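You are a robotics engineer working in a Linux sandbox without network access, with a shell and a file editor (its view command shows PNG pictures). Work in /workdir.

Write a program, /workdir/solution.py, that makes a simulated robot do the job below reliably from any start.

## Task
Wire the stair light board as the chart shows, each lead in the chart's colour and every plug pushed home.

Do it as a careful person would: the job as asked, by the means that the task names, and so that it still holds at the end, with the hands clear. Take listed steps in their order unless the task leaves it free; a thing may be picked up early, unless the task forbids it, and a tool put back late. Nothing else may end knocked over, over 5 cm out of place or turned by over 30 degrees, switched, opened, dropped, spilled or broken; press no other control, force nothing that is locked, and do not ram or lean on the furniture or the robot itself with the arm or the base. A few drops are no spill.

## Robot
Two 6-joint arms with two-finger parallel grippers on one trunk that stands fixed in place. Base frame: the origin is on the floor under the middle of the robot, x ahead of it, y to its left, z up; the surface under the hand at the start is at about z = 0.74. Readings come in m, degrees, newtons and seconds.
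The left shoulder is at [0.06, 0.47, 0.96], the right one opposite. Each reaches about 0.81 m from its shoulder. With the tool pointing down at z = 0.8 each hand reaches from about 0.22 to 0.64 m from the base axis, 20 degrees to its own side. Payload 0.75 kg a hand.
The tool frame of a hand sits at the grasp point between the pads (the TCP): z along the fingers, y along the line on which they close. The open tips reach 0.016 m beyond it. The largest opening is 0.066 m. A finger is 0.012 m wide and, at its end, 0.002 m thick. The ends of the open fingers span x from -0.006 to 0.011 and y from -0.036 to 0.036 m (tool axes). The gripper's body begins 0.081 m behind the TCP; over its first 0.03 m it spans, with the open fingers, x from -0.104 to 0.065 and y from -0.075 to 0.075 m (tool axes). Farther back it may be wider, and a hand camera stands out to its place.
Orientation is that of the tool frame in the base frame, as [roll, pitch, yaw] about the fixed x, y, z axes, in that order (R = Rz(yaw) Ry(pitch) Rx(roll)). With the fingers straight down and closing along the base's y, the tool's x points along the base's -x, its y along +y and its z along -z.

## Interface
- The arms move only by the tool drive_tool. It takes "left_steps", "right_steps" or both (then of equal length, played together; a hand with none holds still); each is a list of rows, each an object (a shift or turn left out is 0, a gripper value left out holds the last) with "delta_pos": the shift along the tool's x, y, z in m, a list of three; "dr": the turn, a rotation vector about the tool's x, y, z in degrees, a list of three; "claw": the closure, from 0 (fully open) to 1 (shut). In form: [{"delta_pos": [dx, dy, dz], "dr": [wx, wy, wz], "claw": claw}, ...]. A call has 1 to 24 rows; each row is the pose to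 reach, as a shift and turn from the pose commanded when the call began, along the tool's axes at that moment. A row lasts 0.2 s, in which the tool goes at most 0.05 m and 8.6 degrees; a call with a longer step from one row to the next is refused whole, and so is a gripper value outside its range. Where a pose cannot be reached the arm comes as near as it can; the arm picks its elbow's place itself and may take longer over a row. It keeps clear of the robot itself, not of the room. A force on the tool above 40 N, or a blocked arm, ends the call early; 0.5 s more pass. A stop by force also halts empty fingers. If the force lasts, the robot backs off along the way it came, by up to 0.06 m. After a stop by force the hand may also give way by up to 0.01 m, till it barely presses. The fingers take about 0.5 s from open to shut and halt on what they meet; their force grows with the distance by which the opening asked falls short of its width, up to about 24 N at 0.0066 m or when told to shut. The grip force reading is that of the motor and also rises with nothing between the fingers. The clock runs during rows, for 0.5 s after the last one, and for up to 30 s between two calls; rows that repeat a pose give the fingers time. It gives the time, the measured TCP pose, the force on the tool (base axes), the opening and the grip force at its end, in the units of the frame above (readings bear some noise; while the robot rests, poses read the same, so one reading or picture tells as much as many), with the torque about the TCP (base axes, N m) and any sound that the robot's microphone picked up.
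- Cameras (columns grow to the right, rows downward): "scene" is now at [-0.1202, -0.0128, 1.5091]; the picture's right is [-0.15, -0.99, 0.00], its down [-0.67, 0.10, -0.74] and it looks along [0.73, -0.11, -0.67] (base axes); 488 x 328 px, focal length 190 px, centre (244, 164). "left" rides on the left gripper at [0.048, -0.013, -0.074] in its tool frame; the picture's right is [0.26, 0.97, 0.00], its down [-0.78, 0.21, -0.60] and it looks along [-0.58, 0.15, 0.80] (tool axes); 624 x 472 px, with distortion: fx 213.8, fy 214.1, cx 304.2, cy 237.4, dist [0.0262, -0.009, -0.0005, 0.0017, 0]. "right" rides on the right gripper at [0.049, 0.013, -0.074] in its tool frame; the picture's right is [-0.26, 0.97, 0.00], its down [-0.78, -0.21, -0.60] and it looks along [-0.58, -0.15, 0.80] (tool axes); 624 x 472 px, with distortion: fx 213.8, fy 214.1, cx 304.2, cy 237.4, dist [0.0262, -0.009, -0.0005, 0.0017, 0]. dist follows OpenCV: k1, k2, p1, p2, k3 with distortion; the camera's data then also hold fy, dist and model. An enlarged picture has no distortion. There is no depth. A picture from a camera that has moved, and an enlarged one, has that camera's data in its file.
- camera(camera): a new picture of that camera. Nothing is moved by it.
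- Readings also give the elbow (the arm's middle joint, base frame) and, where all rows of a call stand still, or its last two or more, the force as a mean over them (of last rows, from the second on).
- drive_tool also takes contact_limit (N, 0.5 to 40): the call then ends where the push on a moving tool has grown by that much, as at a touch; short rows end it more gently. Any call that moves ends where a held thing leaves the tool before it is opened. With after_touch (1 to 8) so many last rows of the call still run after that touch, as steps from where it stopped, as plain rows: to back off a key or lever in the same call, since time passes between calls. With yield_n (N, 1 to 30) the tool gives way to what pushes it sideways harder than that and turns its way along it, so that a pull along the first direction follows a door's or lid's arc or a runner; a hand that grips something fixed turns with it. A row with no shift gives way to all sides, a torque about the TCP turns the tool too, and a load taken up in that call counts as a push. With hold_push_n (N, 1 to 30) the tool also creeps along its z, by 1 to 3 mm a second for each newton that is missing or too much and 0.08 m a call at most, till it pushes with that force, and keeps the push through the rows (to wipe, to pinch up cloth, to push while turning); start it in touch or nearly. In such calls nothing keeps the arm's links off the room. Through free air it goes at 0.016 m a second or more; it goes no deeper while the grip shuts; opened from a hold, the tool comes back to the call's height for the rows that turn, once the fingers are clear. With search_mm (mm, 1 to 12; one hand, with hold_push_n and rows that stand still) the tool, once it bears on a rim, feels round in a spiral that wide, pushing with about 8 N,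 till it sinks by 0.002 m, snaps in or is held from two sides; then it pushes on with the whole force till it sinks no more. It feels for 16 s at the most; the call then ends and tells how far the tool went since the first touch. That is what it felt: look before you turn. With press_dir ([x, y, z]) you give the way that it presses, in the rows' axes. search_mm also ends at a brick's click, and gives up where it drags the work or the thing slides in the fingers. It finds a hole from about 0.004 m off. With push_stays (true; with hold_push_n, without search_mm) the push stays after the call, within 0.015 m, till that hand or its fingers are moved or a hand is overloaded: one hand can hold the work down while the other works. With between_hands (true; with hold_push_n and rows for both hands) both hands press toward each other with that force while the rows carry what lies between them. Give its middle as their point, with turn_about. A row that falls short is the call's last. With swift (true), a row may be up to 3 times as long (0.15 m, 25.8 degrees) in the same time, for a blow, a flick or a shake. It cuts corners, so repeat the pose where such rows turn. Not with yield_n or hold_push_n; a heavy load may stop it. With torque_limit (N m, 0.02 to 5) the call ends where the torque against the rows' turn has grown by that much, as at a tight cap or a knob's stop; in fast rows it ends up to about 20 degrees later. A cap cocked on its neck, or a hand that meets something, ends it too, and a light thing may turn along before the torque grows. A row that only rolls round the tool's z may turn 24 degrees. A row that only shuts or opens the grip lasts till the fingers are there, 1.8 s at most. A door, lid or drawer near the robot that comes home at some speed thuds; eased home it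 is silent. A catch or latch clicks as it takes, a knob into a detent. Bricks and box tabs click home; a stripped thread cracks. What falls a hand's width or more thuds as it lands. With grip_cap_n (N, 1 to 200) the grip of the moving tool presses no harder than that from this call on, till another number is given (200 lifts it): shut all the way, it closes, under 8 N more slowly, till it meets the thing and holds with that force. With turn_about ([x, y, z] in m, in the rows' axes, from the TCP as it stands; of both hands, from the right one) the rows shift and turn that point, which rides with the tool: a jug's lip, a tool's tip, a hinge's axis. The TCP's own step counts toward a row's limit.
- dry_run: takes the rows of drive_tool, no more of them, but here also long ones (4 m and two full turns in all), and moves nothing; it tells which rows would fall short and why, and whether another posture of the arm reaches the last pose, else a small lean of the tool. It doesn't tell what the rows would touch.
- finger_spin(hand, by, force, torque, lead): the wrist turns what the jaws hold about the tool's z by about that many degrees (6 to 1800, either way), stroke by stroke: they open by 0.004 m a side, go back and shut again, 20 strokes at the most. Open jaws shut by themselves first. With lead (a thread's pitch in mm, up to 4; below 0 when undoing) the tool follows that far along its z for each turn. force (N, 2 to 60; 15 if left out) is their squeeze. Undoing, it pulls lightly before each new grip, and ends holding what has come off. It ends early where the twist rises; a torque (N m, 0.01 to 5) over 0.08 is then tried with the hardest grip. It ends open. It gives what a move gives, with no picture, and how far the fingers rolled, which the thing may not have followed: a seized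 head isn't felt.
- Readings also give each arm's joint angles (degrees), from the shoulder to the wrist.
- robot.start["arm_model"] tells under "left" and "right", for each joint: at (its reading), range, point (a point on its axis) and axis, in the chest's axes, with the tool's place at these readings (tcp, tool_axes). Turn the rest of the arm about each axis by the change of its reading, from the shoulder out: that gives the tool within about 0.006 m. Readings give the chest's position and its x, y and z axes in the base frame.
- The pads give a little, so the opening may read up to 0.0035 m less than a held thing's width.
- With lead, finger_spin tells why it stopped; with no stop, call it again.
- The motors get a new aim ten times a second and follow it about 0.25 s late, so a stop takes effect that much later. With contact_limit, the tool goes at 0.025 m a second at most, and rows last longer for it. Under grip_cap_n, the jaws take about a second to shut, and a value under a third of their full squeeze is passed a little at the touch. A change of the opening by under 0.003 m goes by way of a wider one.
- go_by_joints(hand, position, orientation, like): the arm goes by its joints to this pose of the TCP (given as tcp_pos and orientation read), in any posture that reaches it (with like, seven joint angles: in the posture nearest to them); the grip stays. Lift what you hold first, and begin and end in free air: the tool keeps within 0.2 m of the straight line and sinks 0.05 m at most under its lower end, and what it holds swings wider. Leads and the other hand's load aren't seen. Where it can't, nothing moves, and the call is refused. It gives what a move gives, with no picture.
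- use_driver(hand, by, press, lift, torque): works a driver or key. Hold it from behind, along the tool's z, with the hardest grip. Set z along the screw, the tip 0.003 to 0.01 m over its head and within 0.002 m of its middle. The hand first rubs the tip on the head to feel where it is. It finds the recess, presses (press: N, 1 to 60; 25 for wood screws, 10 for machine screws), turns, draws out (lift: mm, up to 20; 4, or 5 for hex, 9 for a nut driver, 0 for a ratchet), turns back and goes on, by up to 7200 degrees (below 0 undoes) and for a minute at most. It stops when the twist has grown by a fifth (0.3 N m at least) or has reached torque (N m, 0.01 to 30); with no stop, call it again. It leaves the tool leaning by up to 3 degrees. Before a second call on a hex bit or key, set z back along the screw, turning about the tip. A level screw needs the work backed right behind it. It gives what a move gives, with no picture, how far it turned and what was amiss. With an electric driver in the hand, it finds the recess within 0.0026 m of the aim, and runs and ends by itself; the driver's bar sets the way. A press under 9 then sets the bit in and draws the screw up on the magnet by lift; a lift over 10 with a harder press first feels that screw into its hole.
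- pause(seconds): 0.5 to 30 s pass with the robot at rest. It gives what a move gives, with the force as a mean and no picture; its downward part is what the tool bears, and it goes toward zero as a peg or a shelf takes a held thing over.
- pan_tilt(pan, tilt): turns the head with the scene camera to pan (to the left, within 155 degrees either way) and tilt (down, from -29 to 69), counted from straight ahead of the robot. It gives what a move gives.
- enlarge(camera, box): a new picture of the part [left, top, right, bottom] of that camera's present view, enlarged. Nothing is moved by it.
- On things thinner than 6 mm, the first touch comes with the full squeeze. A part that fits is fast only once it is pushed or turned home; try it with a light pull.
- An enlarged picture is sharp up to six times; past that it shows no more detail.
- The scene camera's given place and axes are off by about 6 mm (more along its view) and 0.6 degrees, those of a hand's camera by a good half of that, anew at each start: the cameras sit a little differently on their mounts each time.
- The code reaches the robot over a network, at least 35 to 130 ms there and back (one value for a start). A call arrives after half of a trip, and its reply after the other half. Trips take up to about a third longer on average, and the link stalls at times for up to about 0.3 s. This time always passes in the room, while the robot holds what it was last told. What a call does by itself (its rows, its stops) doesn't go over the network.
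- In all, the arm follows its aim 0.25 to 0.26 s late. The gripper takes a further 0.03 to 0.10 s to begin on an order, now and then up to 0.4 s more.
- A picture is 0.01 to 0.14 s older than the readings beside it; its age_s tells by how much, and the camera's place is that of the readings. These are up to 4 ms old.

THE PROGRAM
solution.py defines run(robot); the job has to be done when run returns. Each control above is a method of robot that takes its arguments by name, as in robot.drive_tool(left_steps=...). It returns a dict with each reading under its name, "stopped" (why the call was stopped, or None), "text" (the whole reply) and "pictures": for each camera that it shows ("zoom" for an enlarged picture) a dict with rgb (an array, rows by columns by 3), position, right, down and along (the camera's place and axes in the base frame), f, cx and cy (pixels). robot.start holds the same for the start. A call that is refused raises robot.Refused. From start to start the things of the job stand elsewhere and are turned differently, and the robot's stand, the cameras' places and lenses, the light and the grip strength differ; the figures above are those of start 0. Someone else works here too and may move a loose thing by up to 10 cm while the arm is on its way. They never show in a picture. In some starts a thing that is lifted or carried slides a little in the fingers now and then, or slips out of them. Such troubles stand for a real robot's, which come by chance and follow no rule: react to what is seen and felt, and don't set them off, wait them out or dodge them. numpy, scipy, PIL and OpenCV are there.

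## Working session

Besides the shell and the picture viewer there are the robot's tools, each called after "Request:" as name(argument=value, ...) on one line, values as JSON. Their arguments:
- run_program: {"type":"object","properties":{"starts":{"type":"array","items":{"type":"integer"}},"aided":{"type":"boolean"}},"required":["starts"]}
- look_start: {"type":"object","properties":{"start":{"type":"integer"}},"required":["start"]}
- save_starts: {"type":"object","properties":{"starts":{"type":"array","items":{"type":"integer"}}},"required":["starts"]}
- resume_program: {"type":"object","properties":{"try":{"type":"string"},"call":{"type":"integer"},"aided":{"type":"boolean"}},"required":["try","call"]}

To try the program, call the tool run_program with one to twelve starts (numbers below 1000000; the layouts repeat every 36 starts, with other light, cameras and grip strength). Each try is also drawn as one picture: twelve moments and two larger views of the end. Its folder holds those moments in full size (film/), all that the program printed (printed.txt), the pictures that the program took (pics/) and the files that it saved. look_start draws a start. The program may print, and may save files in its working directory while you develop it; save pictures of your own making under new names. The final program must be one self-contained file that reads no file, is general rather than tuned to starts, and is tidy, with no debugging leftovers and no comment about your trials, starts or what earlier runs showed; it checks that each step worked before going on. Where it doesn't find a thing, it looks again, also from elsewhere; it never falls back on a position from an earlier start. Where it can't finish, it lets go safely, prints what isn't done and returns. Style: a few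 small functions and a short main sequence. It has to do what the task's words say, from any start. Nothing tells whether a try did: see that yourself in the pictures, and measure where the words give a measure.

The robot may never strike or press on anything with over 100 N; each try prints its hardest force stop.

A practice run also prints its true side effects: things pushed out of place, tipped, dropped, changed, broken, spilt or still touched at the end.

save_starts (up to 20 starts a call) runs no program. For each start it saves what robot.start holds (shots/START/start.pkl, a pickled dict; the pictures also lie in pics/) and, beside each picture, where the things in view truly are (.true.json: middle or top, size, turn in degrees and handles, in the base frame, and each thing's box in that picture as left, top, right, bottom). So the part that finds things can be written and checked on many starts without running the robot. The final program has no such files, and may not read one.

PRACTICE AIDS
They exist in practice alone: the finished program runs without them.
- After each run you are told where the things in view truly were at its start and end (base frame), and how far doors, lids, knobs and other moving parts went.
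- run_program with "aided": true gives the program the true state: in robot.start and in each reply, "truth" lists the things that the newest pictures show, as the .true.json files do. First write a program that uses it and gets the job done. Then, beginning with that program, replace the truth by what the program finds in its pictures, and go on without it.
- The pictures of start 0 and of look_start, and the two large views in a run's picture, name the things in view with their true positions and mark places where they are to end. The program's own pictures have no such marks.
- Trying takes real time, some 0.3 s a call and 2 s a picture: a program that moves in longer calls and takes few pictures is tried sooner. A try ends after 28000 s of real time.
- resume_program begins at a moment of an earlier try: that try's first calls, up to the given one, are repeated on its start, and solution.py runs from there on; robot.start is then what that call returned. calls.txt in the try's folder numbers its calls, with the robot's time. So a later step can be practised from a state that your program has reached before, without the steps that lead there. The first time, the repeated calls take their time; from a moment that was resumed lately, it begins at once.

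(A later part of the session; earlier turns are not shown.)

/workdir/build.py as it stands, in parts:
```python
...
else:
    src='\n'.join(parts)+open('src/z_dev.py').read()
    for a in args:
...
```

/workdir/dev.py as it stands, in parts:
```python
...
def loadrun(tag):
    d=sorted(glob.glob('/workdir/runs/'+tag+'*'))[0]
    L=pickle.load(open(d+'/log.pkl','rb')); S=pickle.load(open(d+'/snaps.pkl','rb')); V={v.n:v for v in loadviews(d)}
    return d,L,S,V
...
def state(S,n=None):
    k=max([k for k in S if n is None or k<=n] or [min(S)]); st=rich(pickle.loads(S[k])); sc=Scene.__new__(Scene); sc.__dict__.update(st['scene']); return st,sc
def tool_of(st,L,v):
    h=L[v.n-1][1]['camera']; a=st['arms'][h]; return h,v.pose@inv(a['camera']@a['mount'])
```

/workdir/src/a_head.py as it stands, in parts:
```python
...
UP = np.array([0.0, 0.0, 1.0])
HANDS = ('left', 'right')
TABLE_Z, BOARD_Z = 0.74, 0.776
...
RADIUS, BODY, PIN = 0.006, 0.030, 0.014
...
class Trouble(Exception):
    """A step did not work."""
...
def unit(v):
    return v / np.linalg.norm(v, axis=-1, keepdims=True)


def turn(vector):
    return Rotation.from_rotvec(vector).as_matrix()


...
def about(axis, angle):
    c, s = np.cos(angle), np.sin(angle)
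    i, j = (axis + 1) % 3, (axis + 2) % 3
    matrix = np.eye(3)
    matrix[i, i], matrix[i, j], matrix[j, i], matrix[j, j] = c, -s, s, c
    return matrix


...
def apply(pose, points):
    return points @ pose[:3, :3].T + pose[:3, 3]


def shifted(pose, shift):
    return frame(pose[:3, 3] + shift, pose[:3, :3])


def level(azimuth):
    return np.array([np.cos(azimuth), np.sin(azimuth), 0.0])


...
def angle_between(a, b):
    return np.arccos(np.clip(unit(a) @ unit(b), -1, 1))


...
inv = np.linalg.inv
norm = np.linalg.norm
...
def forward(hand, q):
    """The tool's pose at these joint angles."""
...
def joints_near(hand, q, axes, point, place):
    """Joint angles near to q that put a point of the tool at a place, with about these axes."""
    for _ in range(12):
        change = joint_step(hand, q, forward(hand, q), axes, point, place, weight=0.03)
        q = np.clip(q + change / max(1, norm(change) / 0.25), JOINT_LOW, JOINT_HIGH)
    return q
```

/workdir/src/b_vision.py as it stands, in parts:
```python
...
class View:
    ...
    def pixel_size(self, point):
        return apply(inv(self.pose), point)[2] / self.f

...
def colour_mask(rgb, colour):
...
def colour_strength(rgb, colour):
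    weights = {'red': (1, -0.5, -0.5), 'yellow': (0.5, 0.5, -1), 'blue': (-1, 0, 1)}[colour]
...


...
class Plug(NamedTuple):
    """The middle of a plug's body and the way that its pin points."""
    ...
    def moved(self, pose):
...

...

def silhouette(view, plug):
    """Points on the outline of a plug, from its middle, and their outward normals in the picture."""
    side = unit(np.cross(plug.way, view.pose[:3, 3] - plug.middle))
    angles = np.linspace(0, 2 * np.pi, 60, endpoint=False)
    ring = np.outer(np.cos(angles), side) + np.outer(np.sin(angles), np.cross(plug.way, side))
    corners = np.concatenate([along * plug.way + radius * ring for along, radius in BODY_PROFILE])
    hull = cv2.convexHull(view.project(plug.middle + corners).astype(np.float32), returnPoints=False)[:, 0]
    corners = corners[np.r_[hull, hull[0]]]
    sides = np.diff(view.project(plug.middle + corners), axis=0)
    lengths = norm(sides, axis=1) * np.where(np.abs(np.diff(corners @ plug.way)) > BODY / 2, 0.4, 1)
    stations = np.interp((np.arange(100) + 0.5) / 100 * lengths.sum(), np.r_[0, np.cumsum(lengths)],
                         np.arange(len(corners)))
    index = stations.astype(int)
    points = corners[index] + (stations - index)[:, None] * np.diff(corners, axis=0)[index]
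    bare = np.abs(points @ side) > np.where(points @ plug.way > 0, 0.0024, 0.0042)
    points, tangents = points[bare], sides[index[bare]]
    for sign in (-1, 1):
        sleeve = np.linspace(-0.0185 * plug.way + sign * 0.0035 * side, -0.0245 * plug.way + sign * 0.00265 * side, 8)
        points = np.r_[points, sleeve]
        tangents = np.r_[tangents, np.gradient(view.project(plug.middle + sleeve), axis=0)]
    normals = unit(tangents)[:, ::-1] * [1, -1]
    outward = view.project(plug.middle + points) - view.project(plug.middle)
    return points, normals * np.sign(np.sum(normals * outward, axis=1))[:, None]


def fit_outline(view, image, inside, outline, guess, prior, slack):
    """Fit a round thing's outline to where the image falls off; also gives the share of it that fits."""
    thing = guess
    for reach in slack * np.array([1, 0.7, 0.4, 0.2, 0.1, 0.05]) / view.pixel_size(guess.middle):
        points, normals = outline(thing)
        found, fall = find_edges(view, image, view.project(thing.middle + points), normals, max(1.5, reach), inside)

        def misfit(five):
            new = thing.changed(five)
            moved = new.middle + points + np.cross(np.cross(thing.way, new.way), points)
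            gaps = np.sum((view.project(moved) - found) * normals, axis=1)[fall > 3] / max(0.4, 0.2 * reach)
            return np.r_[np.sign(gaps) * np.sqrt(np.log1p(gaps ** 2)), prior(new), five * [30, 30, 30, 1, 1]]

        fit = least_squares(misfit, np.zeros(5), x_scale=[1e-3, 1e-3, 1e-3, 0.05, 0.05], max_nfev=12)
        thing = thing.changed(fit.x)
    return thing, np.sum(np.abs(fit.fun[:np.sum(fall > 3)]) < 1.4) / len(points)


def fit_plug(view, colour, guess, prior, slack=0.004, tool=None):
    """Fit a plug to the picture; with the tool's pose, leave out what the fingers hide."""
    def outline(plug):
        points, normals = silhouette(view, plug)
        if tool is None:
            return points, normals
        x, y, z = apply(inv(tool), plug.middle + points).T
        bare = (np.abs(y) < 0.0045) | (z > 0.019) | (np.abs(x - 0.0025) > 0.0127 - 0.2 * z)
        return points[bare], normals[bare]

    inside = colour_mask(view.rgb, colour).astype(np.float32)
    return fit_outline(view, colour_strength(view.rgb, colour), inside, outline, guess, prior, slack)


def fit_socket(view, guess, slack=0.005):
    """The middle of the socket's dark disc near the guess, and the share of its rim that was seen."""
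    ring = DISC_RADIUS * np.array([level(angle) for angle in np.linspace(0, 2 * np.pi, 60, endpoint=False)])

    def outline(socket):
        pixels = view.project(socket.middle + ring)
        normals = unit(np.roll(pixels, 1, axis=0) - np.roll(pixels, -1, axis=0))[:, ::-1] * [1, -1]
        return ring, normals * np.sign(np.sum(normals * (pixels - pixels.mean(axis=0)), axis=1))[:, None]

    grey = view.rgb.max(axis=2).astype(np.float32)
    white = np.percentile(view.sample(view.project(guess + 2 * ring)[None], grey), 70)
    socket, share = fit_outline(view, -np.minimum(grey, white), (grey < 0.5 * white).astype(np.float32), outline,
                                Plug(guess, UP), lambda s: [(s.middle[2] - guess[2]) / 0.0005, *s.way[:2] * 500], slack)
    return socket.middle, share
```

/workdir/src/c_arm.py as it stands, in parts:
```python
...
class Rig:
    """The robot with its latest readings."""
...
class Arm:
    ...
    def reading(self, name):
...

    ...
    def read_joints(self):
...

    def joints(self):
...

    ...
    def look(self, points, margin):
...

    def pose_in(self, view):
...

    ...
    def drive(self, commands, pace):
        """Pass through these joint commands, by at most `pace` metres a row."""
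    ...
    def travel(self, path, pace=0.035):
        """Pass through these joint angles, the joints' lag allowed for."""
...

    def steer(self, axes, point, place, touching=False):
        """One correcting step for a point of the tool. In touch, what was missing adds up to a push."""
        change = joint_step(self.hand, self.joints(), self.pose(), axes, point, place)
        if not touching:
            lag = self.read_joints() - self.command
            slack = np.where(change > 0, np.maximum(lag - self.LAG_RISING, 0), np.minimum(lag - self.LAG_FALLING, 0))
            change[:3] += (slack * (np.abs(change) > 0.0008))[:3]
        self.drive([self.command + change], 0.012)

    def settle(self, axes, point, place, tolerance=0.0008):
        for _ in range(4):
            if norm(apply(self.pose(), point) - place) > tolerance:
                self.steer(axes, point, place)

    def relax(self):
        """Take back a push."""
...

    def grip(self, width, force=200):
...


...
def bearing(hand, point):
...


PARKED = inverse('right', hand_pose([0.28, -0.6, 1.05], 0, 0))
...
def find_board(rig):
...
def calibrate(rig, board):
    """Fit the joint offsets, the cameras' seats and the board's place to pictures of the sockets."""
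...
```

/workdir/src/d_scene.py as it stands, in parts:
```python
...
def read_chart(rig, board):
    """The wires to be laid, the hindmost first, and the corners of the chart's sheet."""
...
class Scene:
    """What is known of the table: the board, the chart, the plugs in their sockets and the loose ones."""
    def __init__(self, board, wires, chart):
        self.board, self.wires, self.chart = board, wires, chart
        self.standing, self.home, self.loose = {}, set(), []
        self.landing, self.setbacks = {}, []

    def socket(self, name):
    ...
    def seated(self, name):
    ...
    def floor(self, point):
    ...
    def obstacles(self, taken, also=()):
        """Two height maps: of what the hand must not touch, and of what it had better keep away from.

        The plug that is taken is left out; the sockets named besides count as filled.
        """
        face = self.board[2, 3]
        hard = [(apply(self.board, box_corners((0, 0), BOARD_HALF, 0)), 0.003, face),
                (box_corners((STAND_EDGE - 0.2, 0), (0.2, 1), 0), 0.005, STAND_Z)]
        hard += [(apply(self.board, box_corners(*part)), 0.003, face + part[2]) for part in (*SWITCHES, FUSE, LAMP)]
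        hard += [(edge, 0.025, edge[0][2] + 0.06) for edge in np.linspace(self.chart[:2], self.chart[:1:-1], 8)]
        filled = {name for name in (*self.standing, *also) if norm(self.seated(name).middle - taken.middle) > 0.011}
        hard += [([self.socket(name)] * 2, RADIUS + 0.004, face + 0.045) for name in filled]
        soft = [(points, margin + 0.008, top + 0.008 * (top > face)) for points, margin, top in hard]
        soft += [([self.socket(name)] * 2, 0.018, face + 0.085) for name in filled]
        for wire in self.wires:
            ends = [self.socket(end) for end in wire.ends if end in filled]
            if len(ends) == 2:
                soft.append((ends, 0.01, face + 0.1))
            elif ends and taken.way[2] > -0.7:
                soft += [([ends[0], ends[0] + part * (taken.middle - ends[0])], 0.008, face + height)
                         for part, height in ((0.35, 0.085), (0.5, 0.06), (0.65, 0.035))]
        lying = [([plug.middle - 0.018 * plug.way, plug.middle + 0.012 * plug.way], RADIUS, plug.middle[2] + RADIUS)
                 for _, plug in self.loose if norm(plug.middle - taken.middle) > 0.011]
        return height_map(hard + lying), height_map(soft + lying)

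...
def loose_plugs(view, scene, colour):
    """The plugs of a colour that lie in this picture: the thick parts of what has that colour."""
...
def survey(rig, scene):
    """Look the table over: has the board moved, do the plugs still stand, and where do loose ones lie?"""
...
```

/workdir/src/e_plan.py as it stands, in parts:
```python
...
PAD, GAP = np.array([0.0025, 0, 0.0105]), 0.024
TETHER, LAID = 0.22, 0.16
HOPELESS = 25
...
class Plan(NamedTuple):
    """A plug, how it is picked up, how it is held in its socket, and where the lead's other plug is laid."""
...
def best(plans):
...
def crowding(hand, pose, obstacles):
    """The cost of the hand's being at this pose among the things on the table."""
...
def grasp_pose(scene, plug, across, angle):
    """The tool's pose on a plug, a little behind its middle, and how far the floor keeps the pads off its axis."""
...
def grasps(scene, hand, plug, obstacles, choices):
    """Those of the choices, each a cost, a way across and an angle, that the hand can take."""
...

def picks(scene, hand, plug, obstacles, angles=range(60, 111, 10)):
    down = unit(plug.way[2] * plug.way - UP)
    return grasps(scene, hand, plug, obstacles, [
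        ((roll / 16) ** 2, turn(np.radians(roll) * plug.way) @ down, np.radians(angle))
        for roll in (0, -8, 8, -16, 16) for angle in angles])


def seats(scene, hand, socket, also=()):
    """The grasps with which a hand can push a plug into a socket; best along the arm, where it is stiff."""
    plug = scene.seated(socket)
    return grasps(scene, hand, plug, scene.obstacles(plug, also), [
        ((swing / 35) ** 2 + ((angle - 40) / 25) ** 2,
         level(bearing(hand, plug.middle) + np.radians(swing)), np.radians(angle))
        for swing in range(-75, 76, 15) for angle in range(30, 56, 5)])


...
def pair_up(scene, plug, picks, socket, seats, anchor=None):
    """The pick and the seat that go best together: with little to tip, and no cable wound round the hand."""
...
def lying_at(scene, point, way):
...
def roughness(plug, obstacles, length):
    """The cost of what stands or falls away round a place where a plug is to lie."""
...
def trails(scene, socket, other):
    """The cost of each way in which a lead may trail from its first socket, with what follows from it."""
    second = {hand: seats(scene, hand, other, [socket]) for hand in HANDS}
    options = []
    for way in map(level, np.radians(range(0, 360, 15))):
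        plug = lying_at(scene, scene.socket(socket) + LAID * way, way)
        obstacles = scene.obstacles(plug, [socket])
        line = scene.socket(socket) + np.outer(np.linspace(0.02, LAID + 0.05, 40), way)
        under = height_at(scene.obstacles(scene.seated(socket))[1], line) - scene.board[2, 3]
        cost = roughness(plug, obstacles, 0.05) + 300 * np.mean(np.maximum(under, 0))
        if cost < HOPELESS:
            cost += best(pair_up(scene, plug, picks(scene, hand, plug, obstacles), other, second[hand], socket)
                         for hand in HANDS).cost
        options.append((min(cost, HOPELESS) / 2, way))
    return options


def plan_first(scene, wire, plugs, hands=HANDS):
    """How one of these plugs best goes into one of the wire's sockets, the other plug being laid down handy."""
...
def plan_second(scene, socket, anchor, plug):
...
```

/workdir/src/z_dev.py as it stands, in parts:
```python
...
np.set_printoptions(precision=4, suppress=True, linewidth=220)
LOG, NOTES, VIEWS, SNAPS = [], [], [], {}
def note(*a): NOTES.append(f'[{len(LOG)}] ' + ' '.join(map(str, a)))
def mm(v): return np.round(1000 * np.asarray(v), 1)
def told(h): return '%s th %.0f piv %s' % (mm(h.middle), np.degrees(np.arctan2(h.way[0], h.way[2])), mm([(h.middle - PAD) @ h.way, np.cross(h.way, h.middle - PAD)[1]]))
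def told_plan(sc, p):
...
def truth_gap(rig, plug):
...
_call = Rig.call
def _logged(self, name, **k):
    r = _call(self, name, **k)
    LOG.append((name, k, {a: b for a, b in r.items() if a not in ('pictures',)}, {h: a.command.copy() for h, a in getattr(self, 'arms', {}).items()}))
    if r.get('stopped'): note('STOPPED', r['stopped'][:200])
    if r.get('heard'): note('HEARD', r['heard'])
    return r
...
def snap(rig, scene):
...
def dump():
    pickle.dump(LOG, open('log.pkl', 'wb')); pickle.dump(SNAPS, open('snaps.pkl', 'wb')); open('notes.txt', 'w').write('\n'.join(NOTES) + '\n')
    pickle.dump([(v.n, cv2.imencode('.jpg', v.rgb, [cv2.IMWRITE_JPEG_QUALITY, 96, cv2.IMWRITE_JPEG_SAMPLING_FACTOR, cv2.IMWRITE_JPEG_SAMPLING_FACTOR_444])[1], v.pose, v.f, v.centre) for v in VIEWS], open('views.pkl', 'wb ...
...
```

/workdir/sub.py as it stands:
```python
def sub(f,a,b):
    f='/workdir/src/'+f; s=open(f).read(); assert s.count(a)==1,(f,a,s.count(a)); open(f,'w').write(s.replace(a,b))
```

View /workdir/v/a.png

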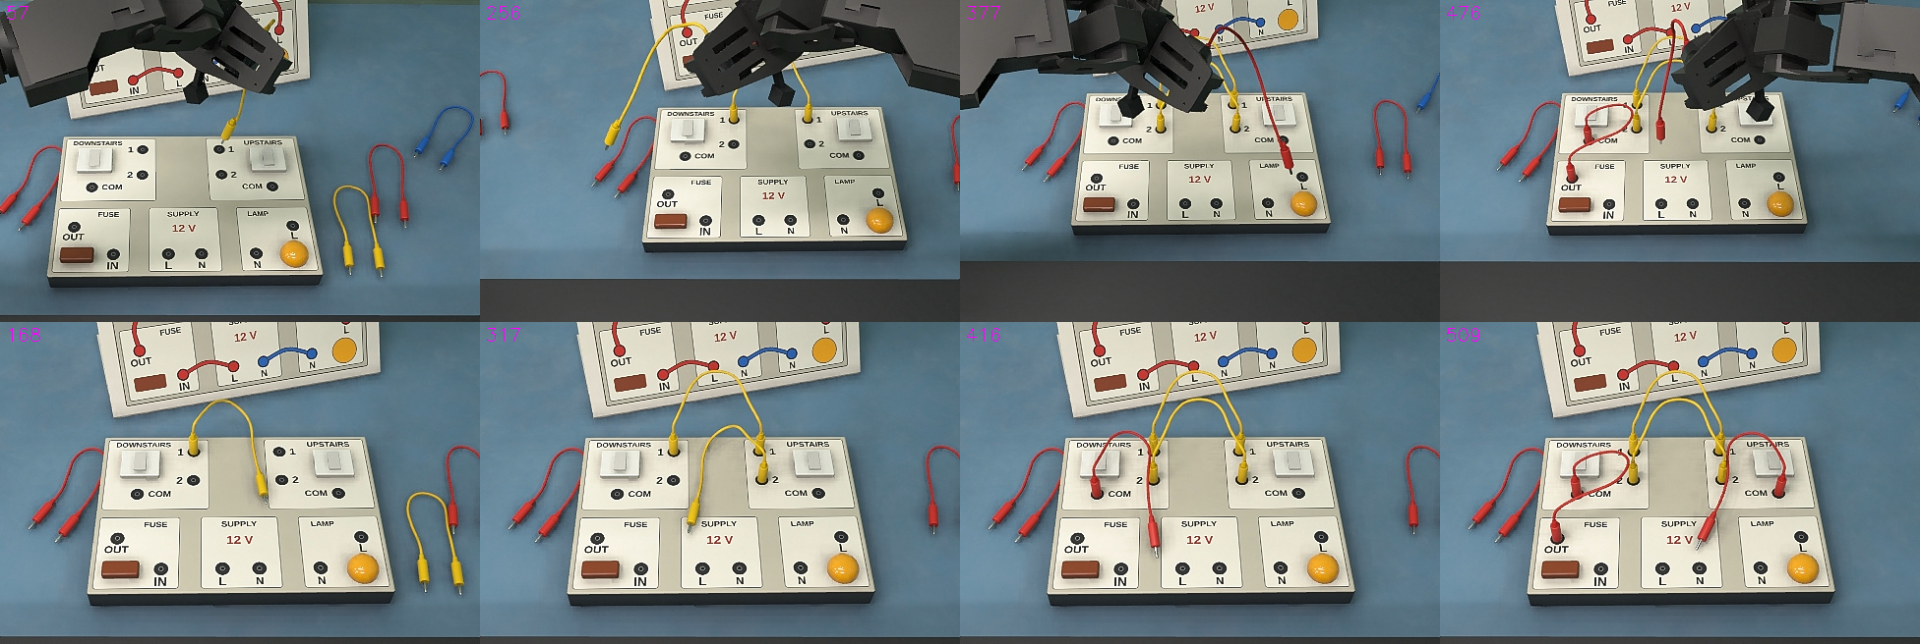

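```bash
cd /workdir && cat > t17.py <<'E'
sys_argv=1
import sys; sys.argv.append('x')
exec(open('t15.py').read())
d,L,S,V=loadrun('017'); st,sc=state(S); N=open(d+'/notes.txt').read()
B=[t for l in L for t in l[2].get('truth') or [] if 'board' in t['name']][0]; gauge=sc.board[:3,3]-[*B['centre'][:2],BOARD_Z]
for m in re.finditer(r'\[(\d+)\] locate \[(.*?)\] \[(.*?)\]',N):
    n=int(m[1]); v=V[n]; h,T=tool_of(st,L,v); pad=apply(T,PAD); w=unit(np.array(m[3].split(),float))
    t=min([t for t in L[n-1][2]['truth'] if 'plug' in t['name']],key=lambda t:norm(t['centre']+gauge-pad-0.03*T[:3,2])); g=Plug(t['centre']+gauge-0.0025*w,w); c=t['name'].split()[0]; out=[]
    for eps in (0,15,50):
        im=colour_strength(v.rgb,c)
        if eps: im=im/(v.rgb.max(axis=2)+np.float32(eps))*(150+eps)
        p,s=fit_outline(v,im,colour_mask(v.rgb,c).astype(np.float32),lambda p:silhouette(v,p),g,lambda p:[0],.004)
        out.append('%s %.2f %.0f'%(((p.middle-g.middle)*1000).round(1),s,np.degrees(angle_between(p.way,-UP))-t['tilt']))
    print(n,h,c,round(v.pixel_size(g.middle)*1000,2),' | '.join(out))
E
python3 t17.py
```

```text
47 left yellow 0.21 [-1.9  0.5 -1.5] 0.92 0 | [-1.3  0.1  2.8] 0.98 -1 | [-1.4  0.2  2.3] 0.97 -1
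49 left yellow 0.13 [-1.6  0.4 -0.5] 0.91 -0 | [-1.4  0.2  1.7] 0.98 -1 | [-1.4  0.3  1.3] 0.98 -1
172 right yellow 0.21 [-0.7 -0.1 -3.3] 0.93 -1 | [-0.8  0.  -3. ] 0.88 -1 | [-0.8 -0.  -2.9] 0.93 -1
174 right yellow 0.12 [-0.7 -0.1 -1. ] 0.90 -1 | [-0.7 -0.1 -2.9] 0.85 -3 | [-0.7 -0.1 -2.8] 0.90 -3
243 right yellow 0.21 [-1.  -0.2 -4.5] 0.94 1 | [0.4 0.1 1. ] 0.82 -4 | [ 0.1  0.1 -0.8] 0.87 1
245 right yellow 0.12 [ 0.6 -0.2 -1.3] 0.91 -1 | [ 0.9 -0.1  0.2] 0.82 -4 | [ 0.7 -0.1 -0.8] 0.81 -1
321 left yellow 0.21 [-0.4 -0.4 -2.5] 0.92 -1 | [-0.4 -0.3 -2.4] 0.76 -2 | [-0.4 -0.3 -3. ] 0.83 -3
323 left yellow 0.13 [-0.7 -0.2 -0.6] 0.94 -1 | [-0.2 -0.1 -2.4] 0.83 -3 | [-0.3 -0.1 -1.7] 0.73 -4
369 left red 0.21 [-1.7  0.8 -1. ] 0.94 0 | [-1.3  0.8  1.4] 0.97 -1 | [-1.4  0.8  0.9] 0.97 -1
371 left red 0.12 [-1.2  0.6 -0.3] 0.90 -0 | [-1.   0.5  1.1] 0.88 -1 | [-1.1  0.6  0.6] 0.93 -1
420 left red 0.2 [-0.3  0.3 -2. ] 0.93 2 | [-0.3  0.5 -3.2] 0.87 3 | [-0.3  0.5 -2.7] 0.92 3
422 left red 0.12 [-0.3  0.1 -0.7] 0.92 -1 | [-0.1  0.3 -1.7] 0.90 -2 | [-0.1  0.3 -1.7] 0.92 -2
467 right red 0.21 [-0.7 -0.4 -4.1] 0.93 1 | [ 0.4 -0.3 -0.3] 0.92 -1 | [ 0.4 -0.4 -0.5] 0.94 -0
469 right red 0.12 [ 0.2 -0.5 -1.6] 0.91 1 | [ 0.5 -0.4 -0.1] 0.86 -1 | [ 0.3 -0.5 -0.6] 0.88 -1
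513 right red 0.2 [-0.2  0.1 -3. ] 0.96 2 | [-0.1  0.1 -1.9] 0.99 2 | [-0.1  0.1 -2.1] 0.97 2
515 right red 0.12 [ 0.2  0.1 -1.5] 0.91 -0 | [ 0.2 -0.  -2.1] 0.89 -1 | [ 0.2 -0.  -2. ] 0.90 -1
637 right red 0.21 [ 0.6 -0.3 -2.3] 0.98 3 | [ 0.6 -0.1 -1.4] 0.79 0 | [ 0.6 -0.1 -1.5] 0.80 0
640 right red 0.13 [ 0.3  0.1 -1.1] 0.79 -0 | [-0.4  0.7 -2.8] 0.73 -2 | [-0.4  0.6 -2.7] 0.76 -2
```

```bash
cd /workdir && cp -r src old/src_017 && python3 - <<'E'
from sub import sub
s=open('src/b_vision.py').read()
a=s.index('def fit_plug('); b=s.index('def fit_socket(')
s=s[:a]+'''def fit_plug(view, colour, guess, prior, tool=None):
    """Fit a plug to the picture; with the tool's pose, allow for what the fingers hide and shade."""
    def outline(plug):
        points, normals = silhouette(view, plug)
        if tool is None:
            return points - 0.45 * view.pixel_size(plug.middle) * normals @ view.pose[:3, :2].T, normals
        local, eye = apply(inv(tool), plug.middle + points), apply(inv(tool), view.pose[:3, 3])
        x, y, z = np.linspace(local, (local + eye) / 2, 20).T
        hidden = np.any((np.abs(y) > 0.0045) & (z < 0.018) & (np.abs(x - 0.0025) < 0.0123 - 0.13 * z), axis=1)
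        return points[~hidden], normals[~hidden]

    image = colour_strength(view.rgb, colour)
    if tool is not None:
        image *= 180 / (view.rgb.max(axis=2) + np.float32(30))
    return fit_outline(view, image, colour_mask(view.rgb, colour).astype(np.float32), outline, guess, prior, 0.004)


'''+s[b:]
s=s.replace("/ len(points)\n","/ max(len(points), 40)\n")
open('src/b_vision.py','w').write(s)
sub('c_arm.py','''        if not touching:
            lag = self.read_joints() - self.command
            slack = np.where(change > 0, np.maximum(lag - self.LAG_RISING, 0), np.minimum(lag - self.LAG_FALLING, 0))
            change[:3] += (slack * (np.abs(change) > 0.0008))[:3]
        self.drive([self.command + change], 0.012)
''','''        lag = self.read_joints() - self.command
        slack = np.where(change > 0, np.maximum(lag - self.LAG_RISING, 0), np.minimum(lag - self.LAG_FALLING, 0))
        taken_up = [0, change[1] > 0, 0, 0, 0, 0] if touching else [1, 1, 1, 0, 0, 0]
        self.drive([self.command + change + slack * taken_up * (np.abs(change) > 0.0008)], 0.012)
''')
sub('c_arm.py','''    def settle(self, axes, point, place, tolerance=0.0008):
        for _ in range(4):
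            if norm(apply(self.pose(), point) - place) > tolerance:
                self.steer(axes, point, place)
''','''    def settle(self, axes, point, place, across, upward):
        """Steer till the point is within these distances of its place; tells how far off it stays."""
        for _ in range(4):
            if norm((apply(self.pose(), point) - place) / [across, across, upward]) > 1:
                self.steer(axes, point, place)
        return norm(apply(self.pose(), point) - place)
''')
sub('e_plan.py','TETHER, LAID = 0.22, 0.16','TETHER, LAID = 0.22, 0.115')
sub('e_plan.py','''    down = unit(plug.way[2] * plug.way - UP)
''','''    """The grasps with which a hand can take a plug that lies, or one that stands in a socket."""
    if stands(plug):
        return upright_grasps(scene, hand, plug, obstacles)
    down = unit(plug.way[2] * plug.way - UP)
''')
sub('e_plan.py','''def seats(scene, hand, socket, also=()):
    """The grasps with which a hand can push a plug into a socket; best along the arm, where it is stiff."""
    plug = scene.seated(socket)
    return grasps(scene, hand, plug, scene.obstacles(plug, also), [
        ((swing / 35) ** 2 + ((angle - 40) / 25) ** 2,
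         level(bearing(hand, plug.middle) + np.radians(swing)), np.radians(angle))
        for swing in range(-75, 76, 15) for angle in range(30, 56, 5)])
''','''def seats(scene, hand, socket, also=()):
    plug = scene.seated(socket)
    return upright_grasps(scene, hand, plug, scene.obstacles(plug, also))
''')
sub('e_plan.py','''def picks(scene''','''def upright_grasps(scene, hand, plug, obstacles):
    """The grasps with which a hand can push on a standing plug; best along the arm, where it is stiff."""
    return grasps(scene, hand, plug, obstacles, [
        ((swing / 35) ** 2 + ((angle - 40) / 25) ** 2,
         level(bearing(hand, plug.middle) + np.radians(swing)), np.radians(angle))
        for swing in range(-75, 76, 15) for angle in range(30, 56, 5)])


def picks(scene''')
sub('b_vision.py','''def silhouette(''','''def stands(plug):
    return plug.way[2] < -0.93


def silhouette(''')
sub('d_scene.py',"elif ends and taken.way[2] > -0.7:","elif ends and not stands(taken):")
sub('e_plan.py',"np.linspace(0.02, LAID + 0.05, 40)","np.linspace(0.02, LAID + 0.07, 40)")
sub('z_dev.py',"    r = _call(self, name, **k)\n","    t = time.time(); r = _call(self, name, **k); WALL.append((t, time.time()))\n")
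sub('z_dev.py',"LOG, NOTES, VIEWS, SNAPS = [], [], [], {}","LOG, NOTES, VIEWS, SNAPS, WALL = [], [], [], {}, []")
sub('z_dev.py',"pickle.dump(LOG, open('log.pkl', 'wb'));","pickle.dump(WALL, open('wall.pkl', 'wb')); pickle.dump(LOG, open('log.pkl', 'wb'));")
E
cat > src/f_work.py <<'E'

# ---------------------------------------------------------------- picking up and carrying

def raised(hand, q, z):
    """The joint angles with the hand lifted straight up to this height, if it is lower."""
    pose = forward(hand, q)
    pad = apply(pose, PAD)
    return joints_near(hand, q, pose[:3, :3], PAD, np.r_[pad[:2], max(pad[2], z)])


def joints_for(hand, q, pose):
    return joints_near(hand, q, pose[:3, :3], PAD, apply(pose, PAD))


def backed_off(pose, distance):
    return shifted(pose, -distance * pose[:3, 2])


def go_to(arm, goal, obstacles):
    """Bring the hand to these joint angles, over whatever is in the way."""
    def cost(path):
        poses = [forward(arm.hand, q) for q in np.linspace([arm.joints(), *path[:-1]], path, 10).reshape(-1, 6)]
        return sum(crowding(arm.hand, pose, obstacles) + 0.3 * pose[2, 3] for pose in poses)

    arm.travel(min(([raised(arm.hand, arm.joints(), z), raised(arm.hand, goal, z), goal]
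                    for z in (TABLE_Z, 0.88, 0.96, 1.04, 1.12)), key=cost), 0.045)


def hover(arm, scene, plug, grasp):
    pose = backed_off(grasp_pose(scene, plug, grasp.across, grasp.angle)[0], 0.03)
    go_to(arm, joints_for(arm.hand, grasp.q, pose), scene.obstacles(plug))


def locate(arm, scene, colour, plug):
    """A plug on the table or in a socket, as the hand's camera shows it."""
    view = arm.look(plug.middle, 0.036)

    def prior(fit):
        gaps = [(fit.middle[2] - plug.middle[2]) / 0.001, (fit.way[2] - plug.way[2]) / 0.06]
        if stands(plug):
            gaps = [gaps[0] / 3, *(fit.middle - plug.middle)[:2] / 0.0005, *fit.way[:2] / 0.04]
        return 2 * np.arcsinh(gaps)

    fit, share = fit_plug(view, colour, plug, prior)
    if share < 0.85 and not stands(plug):
        guesses = [plug] + [seen for seen in loose_plugs(view, scene, colour) if norm(seen.middle - plug.middle) < 0.025]
        guesses = [Plug(guess.middle, unit(sign * guess.way - dip * UP))
                   for guess in guesses for sign in (1, -1) for dip in (0, 0.5)]
        fit, share = max((fit_plug(view, colour, guess, prior) for guess in guesses), key=lambda result: result[1])
    note('locate', mm(fit.middle - plug.middle), fit.way.round(2), round(share, 2), truth_gap(arm.rig, fit))
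    if share < 0.55:
        raise Trouble(f'the {colour} plug is not where it was seen')
    return fit


def check_hold(arm):
    if not 0.008 < arm.reading('width') < 0.0135:
        raise Trouble(f'the {arm.hand} hand does not hold the plug')


def close_on(arm, plug, pose):
    """Close in on a plug from a hover and grip it."""
    arm.settle(pose[:3, :3], PAD, apply(backed_off(pose, 0.014), PAD), 0.002, 0.004)
    missed = arm.settle(pose[:3, :3], PAD, apply(pose, PAD), 0.0015, 0.0012)
    note('at grasp', mm(apply(inv(pose), apply(arm.pose(), PAD)) - PAD))
    if missed > 0.0035:
        raise Trouble('the fingers did not get round the plug')
    arm.grip(0)
    held = plug.moved(inv(arm.pose()))
    arm.held = Plug(held.middle * [1, 0, 1], unit(held.way * [1, 0, 1]))
    note('gripped', arm.reading('width'), told(arm.held))
    check_hold(arm)


def pick_up(arm, scene, colour, plan, anchor=None):
    """Look at the plan's plug from near by, choose the grasp anew and take the plug."""
    plug, pick = plan.plug, plan.pick
    arm.grip(GAP)
    for _ in range(3):
        scene.trying = (arm.hand, pick.q)
        hover(arm, scene, plug, pick)
        plug, before = locate(arm, scene, colour, plug), pick
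        scene.loose = [(c, plug if c == colour and norm(p.middle - plug.middle) < 0.025 else p) for c, p in scene.loose]
        options = [grasp._replace(cost=grasp.cost + 0.5 * (norm(grasp.q - before.q) > 0.1))
                   for grasp in picks(scene, arm.hand, plug, scene.obstacles(plug))]
        pick = (pair_up(scene, plug, options, plan.socket, [plan.seat], anchor) if plan.seat
                else best(Plan(grasp.cost, plug, grasp) for grasp in options)).pick
        if not pick:
            raise Trouble(f'the fingers cannot get at the {colour} plug')
        if norm(pick.q - before.q) < 0.25:
            return close_on(arm, plug, grasp_pose(scene, plug, pick.across, pick.angle)[0])
    raise Trouble(f'the {colour} plug looks different from each side')


def carry(arm, goal, places, turned, pace):
    """Take the pads through some places, the hand having made these parts of its turn to the goal's axes."""
    here, path = arm.joints(), []
    for place, part in zip(places, turned):
        q = here + part * (goal - here)
        path.append(joints_near(arm.hand, q, forward(arm.hand, q)[:3, :3], PAD, place))
    arm.travel(path, pace)
    check_hold(arm)


def over_socket(arm, scene, plan):
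    """Where the pads are when the pin is a little over the socket."""
    return scene.socket(plan.socket) + 0.022 * UP + forward(arm.hand, plan.seat.q)[:3, :3] @ (PAD - arm.held.tip)


def lay_out(arm, scene, plan):
    """Lift the lead clear, let its hanging plug touch down and lay it out on the way to the socket."""
    start, end = apply(arm.pose(), PAD), over_socket(arm, scene, plan)
    spot = scene.socket(plan.socket) + 0.18 * plan.trail - 0.04 * plan.seat.across
    lifted, high = (np.r_[place[:2], 1.07] for place in (start, spot))
    carry(arm, plan.seat.q, [(start + lifted) / 2, lifted, (lifted + high) / 2, high], [0, 0, 0.5, 1], 0.035)
    angles = np.radians(range(0, 91, 15))[:, None]
    arc = end + (1 - np.sin(angles)) * (spot - end) * [1, 1, 0] + 0.125 * np.cos(angles) * UP
    carry(arm, plan.seat.q, arc, np.ones(len(arc)), 0.025)
    scene.landing[plan.socket] = scene.socket(plan.socket) + LAID * plan.trail


def carry_low(arm, scene, goal, end):
    """Carry a plug to a place over the things on the board, yet low enough for its cable."""
    start, z = apply(arm.pose(), PAD), scene.board[2, 3] + 0.08
    places = np.linspace(np.r_[start[:2], z - 0.015], np.r_[end[:2], z], 5)
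    carry(arm, goal, [*places, end], [0, 0.15, 0.4, 0.7, 1, 1], 0.025)


def let_go(arm):
    arm.relax()
    arm.grip(GAP)
    arm.held = None
    arm.travel([joints_for(arm.hand, arm.joints(), backed_off(arm.pose(), 0.05))], 0.025)


def put_down(arm, scene, centre):
    """Lay the held plug on a free place round the centre, where it can be picked up well."""
    angle = np.degrees(angle_between(arm.held.way, UP))
    plan = plan_rest(scene, arm, centre, max(60, angle))
    note('PUT DOWN', told_plan(scene, plan))
    if plan.pick:
        pose = grasp_pose(scene, plan.plug, plan.pick.across, plan.pick.angle)[0]
        lowest = min(apply(pose, arm.held.tip)[2] - 0.002, apply(pose, arm.held.middle)[2] - RADIUS)
        place = apply(pose, PAD) + max(0.001, scene.floor(plan.plug.middle) + 0.001 - lowest) * UP
        carry_low(arm, scene, plan.pick.q, place + 0.01 * UP)
        arm.settle(pose[:3, :3], PAD, place, 0.01, 0.002)
    let_go(arm)


# ---------------------------------------------------------------- plugging in

def pivot_of(held):
    """The point of a held plug's axis that lies between the pads."""
    return held.middle + ((PAD - held.middle) @ held.way) * held.way


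def swivelled(held, way, slide=0.0):
    pivot = pivot_of(held)
    return Plug(pivot + ((held.middle - pivot) @ held.way + slide) * way, way)


def see_held(arm, colour, hole, *guesses):
    """Measure how the plug sits between the fingers: as was thought, as one of the guesses, or slipped."""
    check_hold(arm)
    plug = arm.held.moved(arm.pose())
    view = arm.look([plug.middle - 0.025 * plug.way, plug.tip, hole], 0.012)
    tool = arm.pose_in(view)

    def fit_from(guess, handicap=0.0):
        def prior(fit):
            held = fit.moved(inv(tool))
            return [held.middle[1] / 0.001, held.way[1] / 0.02, np.cross(guess.way, held.way)[1] / 0.04,
                    np.cross(guess.way, held.middle - guess.middle)[1] / 0.0006]

        fit, share = fit_plug(view, colour, guess.moved(tool), prior, tool)
        return share - handicap, fit.moved(inv(tool))

    fits = [fit_from(guess) for guess in (arm.held, *guesses)]
    if max(share for share, _ in fits) < 0.72:
        fits += [fit_from(swivelled(arm.held, about(1, swivel) @ arm.held.way, slide), 0.08)
                 for slide in (0, 0.006, -0.006) for swivel in (0, 0.25, -0.25)]
    share, held = max(fits, key=lambda result: result[0])
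    note('held', told(held), [round(float(f[0]), 2) for f in fits], truth_gap(arm.rig, held.moved(tool)))
    if share < 0.4:
        raise Trouble(f'the {colour} plug was not made out between the fingers')
    arm.held = held
    return view


def line_up(arm, colour, hole, axes):
    """Look at the pin and the socket together; gives the socket's place as the camera has it."""
    arm.settle(axes, arm.held.tip, hole + 0.011 * UP, 0.005, 0.005)
    seen, share = fit_socket(see_held(arm, colour, hole), hole)
    note('socket', mm(seen - hole), round(share, 2), 'tip', mm(apply(arm.pose(), arm.held.tip) - seen))
    if share < 0.45:
        raise Trouble('the socket is not where it was seen')
    pivot = pivot_of(arm.held)
    if (not 0.025 < norm(arm.held.tip - pivot) < 0.042 or norm(pivot - PAD) > 0.008
            or angle_between(axes @ arm.held.way, -UP) > 1):
        raise Trouble(f'the {colour} plug has slipped in the fingers')
    return seen


def depth_in(arm, hole):
    return hole[2] - apply(arm.pose(), arm.held.tip)[2]


def set_in(arm, hole, axes):
    """Lower the pin into the socket's mouth; a slanting one from a little behind, so that it ploughs in."""
    aim = hole - 0.002 * (axes @ arm.held.way) * [1, 1, 0]
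    arm.settle(axes, arm.held.tip, aim + 0.003 * UP, 0.0011, 0.003)
    for _ in range(3):
        if depth_in(arm, hole) < 0.0012:
            arm.steer(axes, arm.held.tip, aim - 0.0025 * UP, touching=True)
            note('set in', mm(apply(arm.pose(), arm.held.tip) - aim))


def stand_up(arm, hole, axes):
    """With the pin in the socket's mouth, let the plug pivot upright in a light grip."""
    pivot, pointing = pivot_of(arm.held), axes @ arm.held.way
    length, outward = norm(arm.held.tip - pivot), -unit(pointing * [1, 1, 0])
    slant = angle_between(pointing, -UP)
    arm.grip(0, force=7)
    for slant in np.linspace(slant, 0.04, 2 + int(slant / 0.13))[1:]:
        place = hole + (length - 0.0035) * (np.cos(slant) * UP + np.sin(slant) * outward)
        place[2] = min(place[2], apply(arm.pose(), pivot)[2] + 0.001)
        arm.steer(axes, pivot, place, touching=True)
    if (apply(arm.pose(), pivot) - place) @ outward > 0.002:
        arm.steer(axes, pivot, place, touching=True)
    arm.grip(0)
    note('vaulted', mm((apply(arm.pose(), pivot) - hole) @ outward))


def push_home(arm, hole):
    """Push the held plug straight down, step by step, till it snaps in; tells whether it did."""
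    pivot, axes = pivot_of(arm.held), arm.pose()[:3, :3]
    axes = turn(0.6 * np.cross(axes @ arm.held.way, -UP)) @ axes
    arm.rig.snapped = False
    for step in range(12):
        place = apply(arm.pose(), pivot)
        aside = (hole - place) * [1, 1, 0]
        place += aside * max(0, 1 - 0.0007 / max(norm(aside), 1e-6))
        snapped = arm.rig.snapped
        arm.steer(axes, pivot, place - (0.002 if snapped else 0.005) * UP, touching=True)
        note('push', mm(apply(arm.pose(), pivot) - hole), mm(depth_in(arm, hole)), arm.reading('force'), arm.rig.snapped)
        if snapped or norm(arm.reading('force')) > 28 or (step > 1 and depth_in(arm, hole) < 0.003):
            break
    return arm.rig.snapped


def draw_out(arm):
    """Draw the held plug straight up, out of the socket."""
    arm.relax()
    pose = arm.pose()
    for _ in range(10):
        if arm.pose()[2, 3] < pose[2, 3] + 0.014:
            arm.steer(pose[:3, :3], PAD, np.r_[apply(pose, PAD)[:2], apply(arm.pose(), PAD)[2] + 0.008])
    check_hold(arm)


def finish(arm, scene, colour, socket, hole):
    """Push a plug whose pin is in the socket home, and leave it there if it went in."""
    snapped = push_home(arm, hole)
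    if not snapped or depth_in(arm, hole) < PIN - 0.003:
        see_held(arm, colour, hole)
    note('pushed', snapped, mm(depth_in(arm, hole)))
    if depth_in(arm, hole) < 0.007:
        return False
    scene.standing[socket] = colour
    if depth_in(arm, hole) > PIN - (0.003 if snapped else 0.001):
        scene.home.add(socket)
    let_go(arm)
    return True


def plug_in(arm, scene, colour, plan):
    hole, axes = scene.socket(plan.socket), forward(arm.hand, plan.seat.q)[:3, :3]
    scene.trying = (arm.hand, plan.seat.q)
    for _ in range(3):
        hole = line_up(arm, colour, hole, axes)
        set_in(arm, hole, axes)
        if angle_between(axes @ arm.held.way, -UP) > 0.14:
            stand_up(arm, hole, axes)
            way = unit((apply(inv(arm.pose()), hole - 0.004 * UP) - pivot_of(arm.held)) * [1, 0, 1])
            slanting, arm.held = arm.held, swivelled(arm.held, way, -0.002)
            see_held(arm, colour, hole, slanting)
        plug = arm.held.moved(arm.pose())
        note('stood', mm(plug.tip - hole), np.degrees(angle_between(plug.way, -UP)).round())
        if angle_between(plug.way, -UP) < 0.25 and norm((plug.tip - hole)[:2]) < 0.004:
            if finish(arm, scene, colour, plan.socket, hole):
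                return
        draw_out(arm)
    raise Trouble(f'the {colour} plug did not go into {plan.socket}')
E
cat >> src/e_plan.py <<'E'


def plan_any(scene, plugs):
    """The easiest way to get hold of one of these plugs."""
    return best(Plan(grasp.cost, plug, grasp) for plug in plugs for hand in HANDS
                for grasp in picks(scene, hand, plug, scene.obstacles(plug), range(60, 131, 10)))


def plan_rest(scene, arm, centre, angle):
    """Where round a centre a plug held at this angle is best laid down, its cable toward the centre."""
    plans = []
    for distance, way in itertools.product((0.1, 0.13), map(level, np.radians(range(0, 360, 20)))):
        plug = lying_at(scene, centre + distance * way, way)
        obstacles = scene.obstacles(plug)
        cost = roughness(plug, obstacles, 0.04) + 10 * norm(plug.middle - apply(arm.pose(), PAD))
        if cost < HOPELESS:
            cost += min((grasp.cost + ((grasp.angle - 0.9) / 0.5) ** 2
                         for grasp in picks(scene, arm.hand, plug, obstacles)), default=HOPELESS)
            plans += [Plan(cost + grasp.cost + 0.5 * norm(grasp.q - arm.joints()), plug, grasp)
                      for grasp in picks(scene, arm.hand, plug, obstacles, [angle])]
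    return best(plans)
E
cat > src/g_main.py <<'E'

# ---------------------------------------------------------------- the job

def fetch(rig, scene, colour, plugs):
    """Move a plug that lies badly to a better place."""
    plan = plan_any(scene, plugs)
    note('FETCH', told_plan(scene, plan))
    if not plan.pick:
        raise Trouble(f'no {colour} lead is within reach')
    arm = rig.arms[plan.pick.hand]
    pick_up(arm, scene, colour, plan)
    put_down(arm, scene, plan.plug.middle)


def first_plug(rig, scene, wire):
    plugs = [plug for colour, plug in scene.loose if colour == wire.colour]
    plan = plan_first(scene, wire, plugs)
    note('PLAN', told_plan(scene, plan))
    if plan.cost > HOPELESS:
        return fetch(rig, scene, wire.colour, plugs)
    arm = rig.arms[plan.pick.hand]
    pick_up(arm, scene, wire.colour, plan)
    lay_out(arm, scene, plan)
    plug_in(arm, scene, wire.colour, plan)


def lay_again(rig, scene, wire, anchor):
    """Pull a lead's first plug again, to lay its other plug down better."""
    colour = scene.standing.pop(anchor)
    plan = plan_first(scene, wire, [scene.seated(anchor)])
    scene.standing[anchor] = colour
    note('LAY AGAIN', told_plan(scene, plan))
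    if not plan.pick:
        raise Trouble(f'the plug in {anchor} cannot be pulled')
    arm = rig.arms[plan.pick.hand]
    pick_up(arm, scene, colour, plan)
    scene.home.discard(anchor)
    draw_out(arm)
    del scene.standing[anchor]
    lay_out(arm, scene, plan)
    plug_in(arm, scene, colour, plan)


def second_plug(rig, scene, wire, anchor, socket):
    near = [plug for colour, plug in scene.loose
            if colour == wire.colour and norm(plug.middle - scene.socket(anchor)) < TETHER]
    plug = min(near, key=lambda plug: norm(plug.middle - scene.landing[anchor]), default=None)
    note('LANDED', plug and (mm(plug.middle - scene.landing[anchor]), mm(norm(plug.middle - scene.socket(anchor))), np.degrees(angle_between(plug.way, scene.landing[anchor] - scene.socket(anchor))).round()))
    plan = plan_second(scene, socket, anchor, plug) if plug else Plan(np.inf)
    note('PLAN', told_plan(scene, plan))
    if plan.cost > HOPELESS or scene.failures % 4 == 3:
        return lay_again(rig, scene, wire, anchor)
    arm = rig.arms[plan.pick.hand]
    pick_up(arm, scene, wire.colour, plan, anchor)
    carry_low(arm, scene, plan.seat.q, over_socket(arm, scene, plan))
    plug_in(arm, scene, wire.colour, plan)


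def press(rig, scene, socket):
    """Take hold of a plug that stands in its socket and push it home."""
    plan, colour = plan_any(scene, [scene.seated(socket)]), scene.standing[socket]
    note('PRESS', told_plan(scene, plan))
    if not plan.pick:
        raise Trouble(f'the plug in {socket} cannot be reached')
    arm = rig.arms[plan.pick.hand]
    pick_up(arm, scene, colour, plan)
    if not finish(arm, scene, colour, socket, scene.socket(socket)):
        del scene.standing[socket]
        raise Trouble(f'the plug in {socket} did not go home')


def work_on(rig, scene, wire):
    filled = [end for end in wire.ends if end in scene.standing]
    if set(filled) - scene.home:
        press(rig, scene, min(set(filled) - scene.home))
    elif filled:
        second_plug(rig, scene, wire, filled[0], *set(wire.ends) - set(filled))
    else:
        first_plug(rig, scene, wire)


def withdraw(arm, scene, wire):
    """Get the hand empty and out of the way."""
    if arm.held and 0.008 < arm.reading('width'):
        anchors = [scene.socket(end) for end in wire.ends if end in scene.standing]
        draw_out(arm)
        put_down(arm, scene, anchors[0] if anchors else apply(arm.pose(), PAD))
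    elif arm.held:
        let_go(arm)
    if norm(arm.joints() - PARKED) > 0.2:
        arm.travel([raised(arm.hand, arm.joints(), 1.0), PARKED], 0.048)


def run(robot):
    rig = Rig(robot)
    for arm in rig.arms.values():
        arm.swing(PARKED)
    board = calibrate(rig, find_board(rig))
    scene = Scene(board, *read_chart(rig, board))
    wire_board(rig, scene)


def wire_board(rig, scene):
    troubles = 0
    while troubles < MAXTROUBLE and len(scene.home) < MAXPLUGS:
        survey(rig, scene)
        snap(rig, scene)
        unfinished = [wire for wire in scene.wires if not set(wire.ends) <= scene.home]
        if not unfinished:
            break
        try:
            work_on(rig, scene, unfinished[0])
            scene.failures = 0
        except Trouble as trouble:
            troubles += 1
            scene.failures += 1
            scene.setbacks.append(scene.trying)
            note('TROUBLE', trouble)
        for arm in rig.arms.values():
            withdraw(arm, scene, unfinished[0])
    print('home:', len(scene.home))
E
python3 - <<'E'
from sub import sub
sub('d_scene.py',"        self.landing, self.setbacks = {}, []\n","        self.landing, self.trying, self.setbacks, self.failures = {}, (None, None), [], 0\n")
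E
echo 'MAXTROUBLE, MAXPLUGS = 3, 2' > src/x_lim.py; python3 build.py src/x_lim.py
```

```text
(no output)
```

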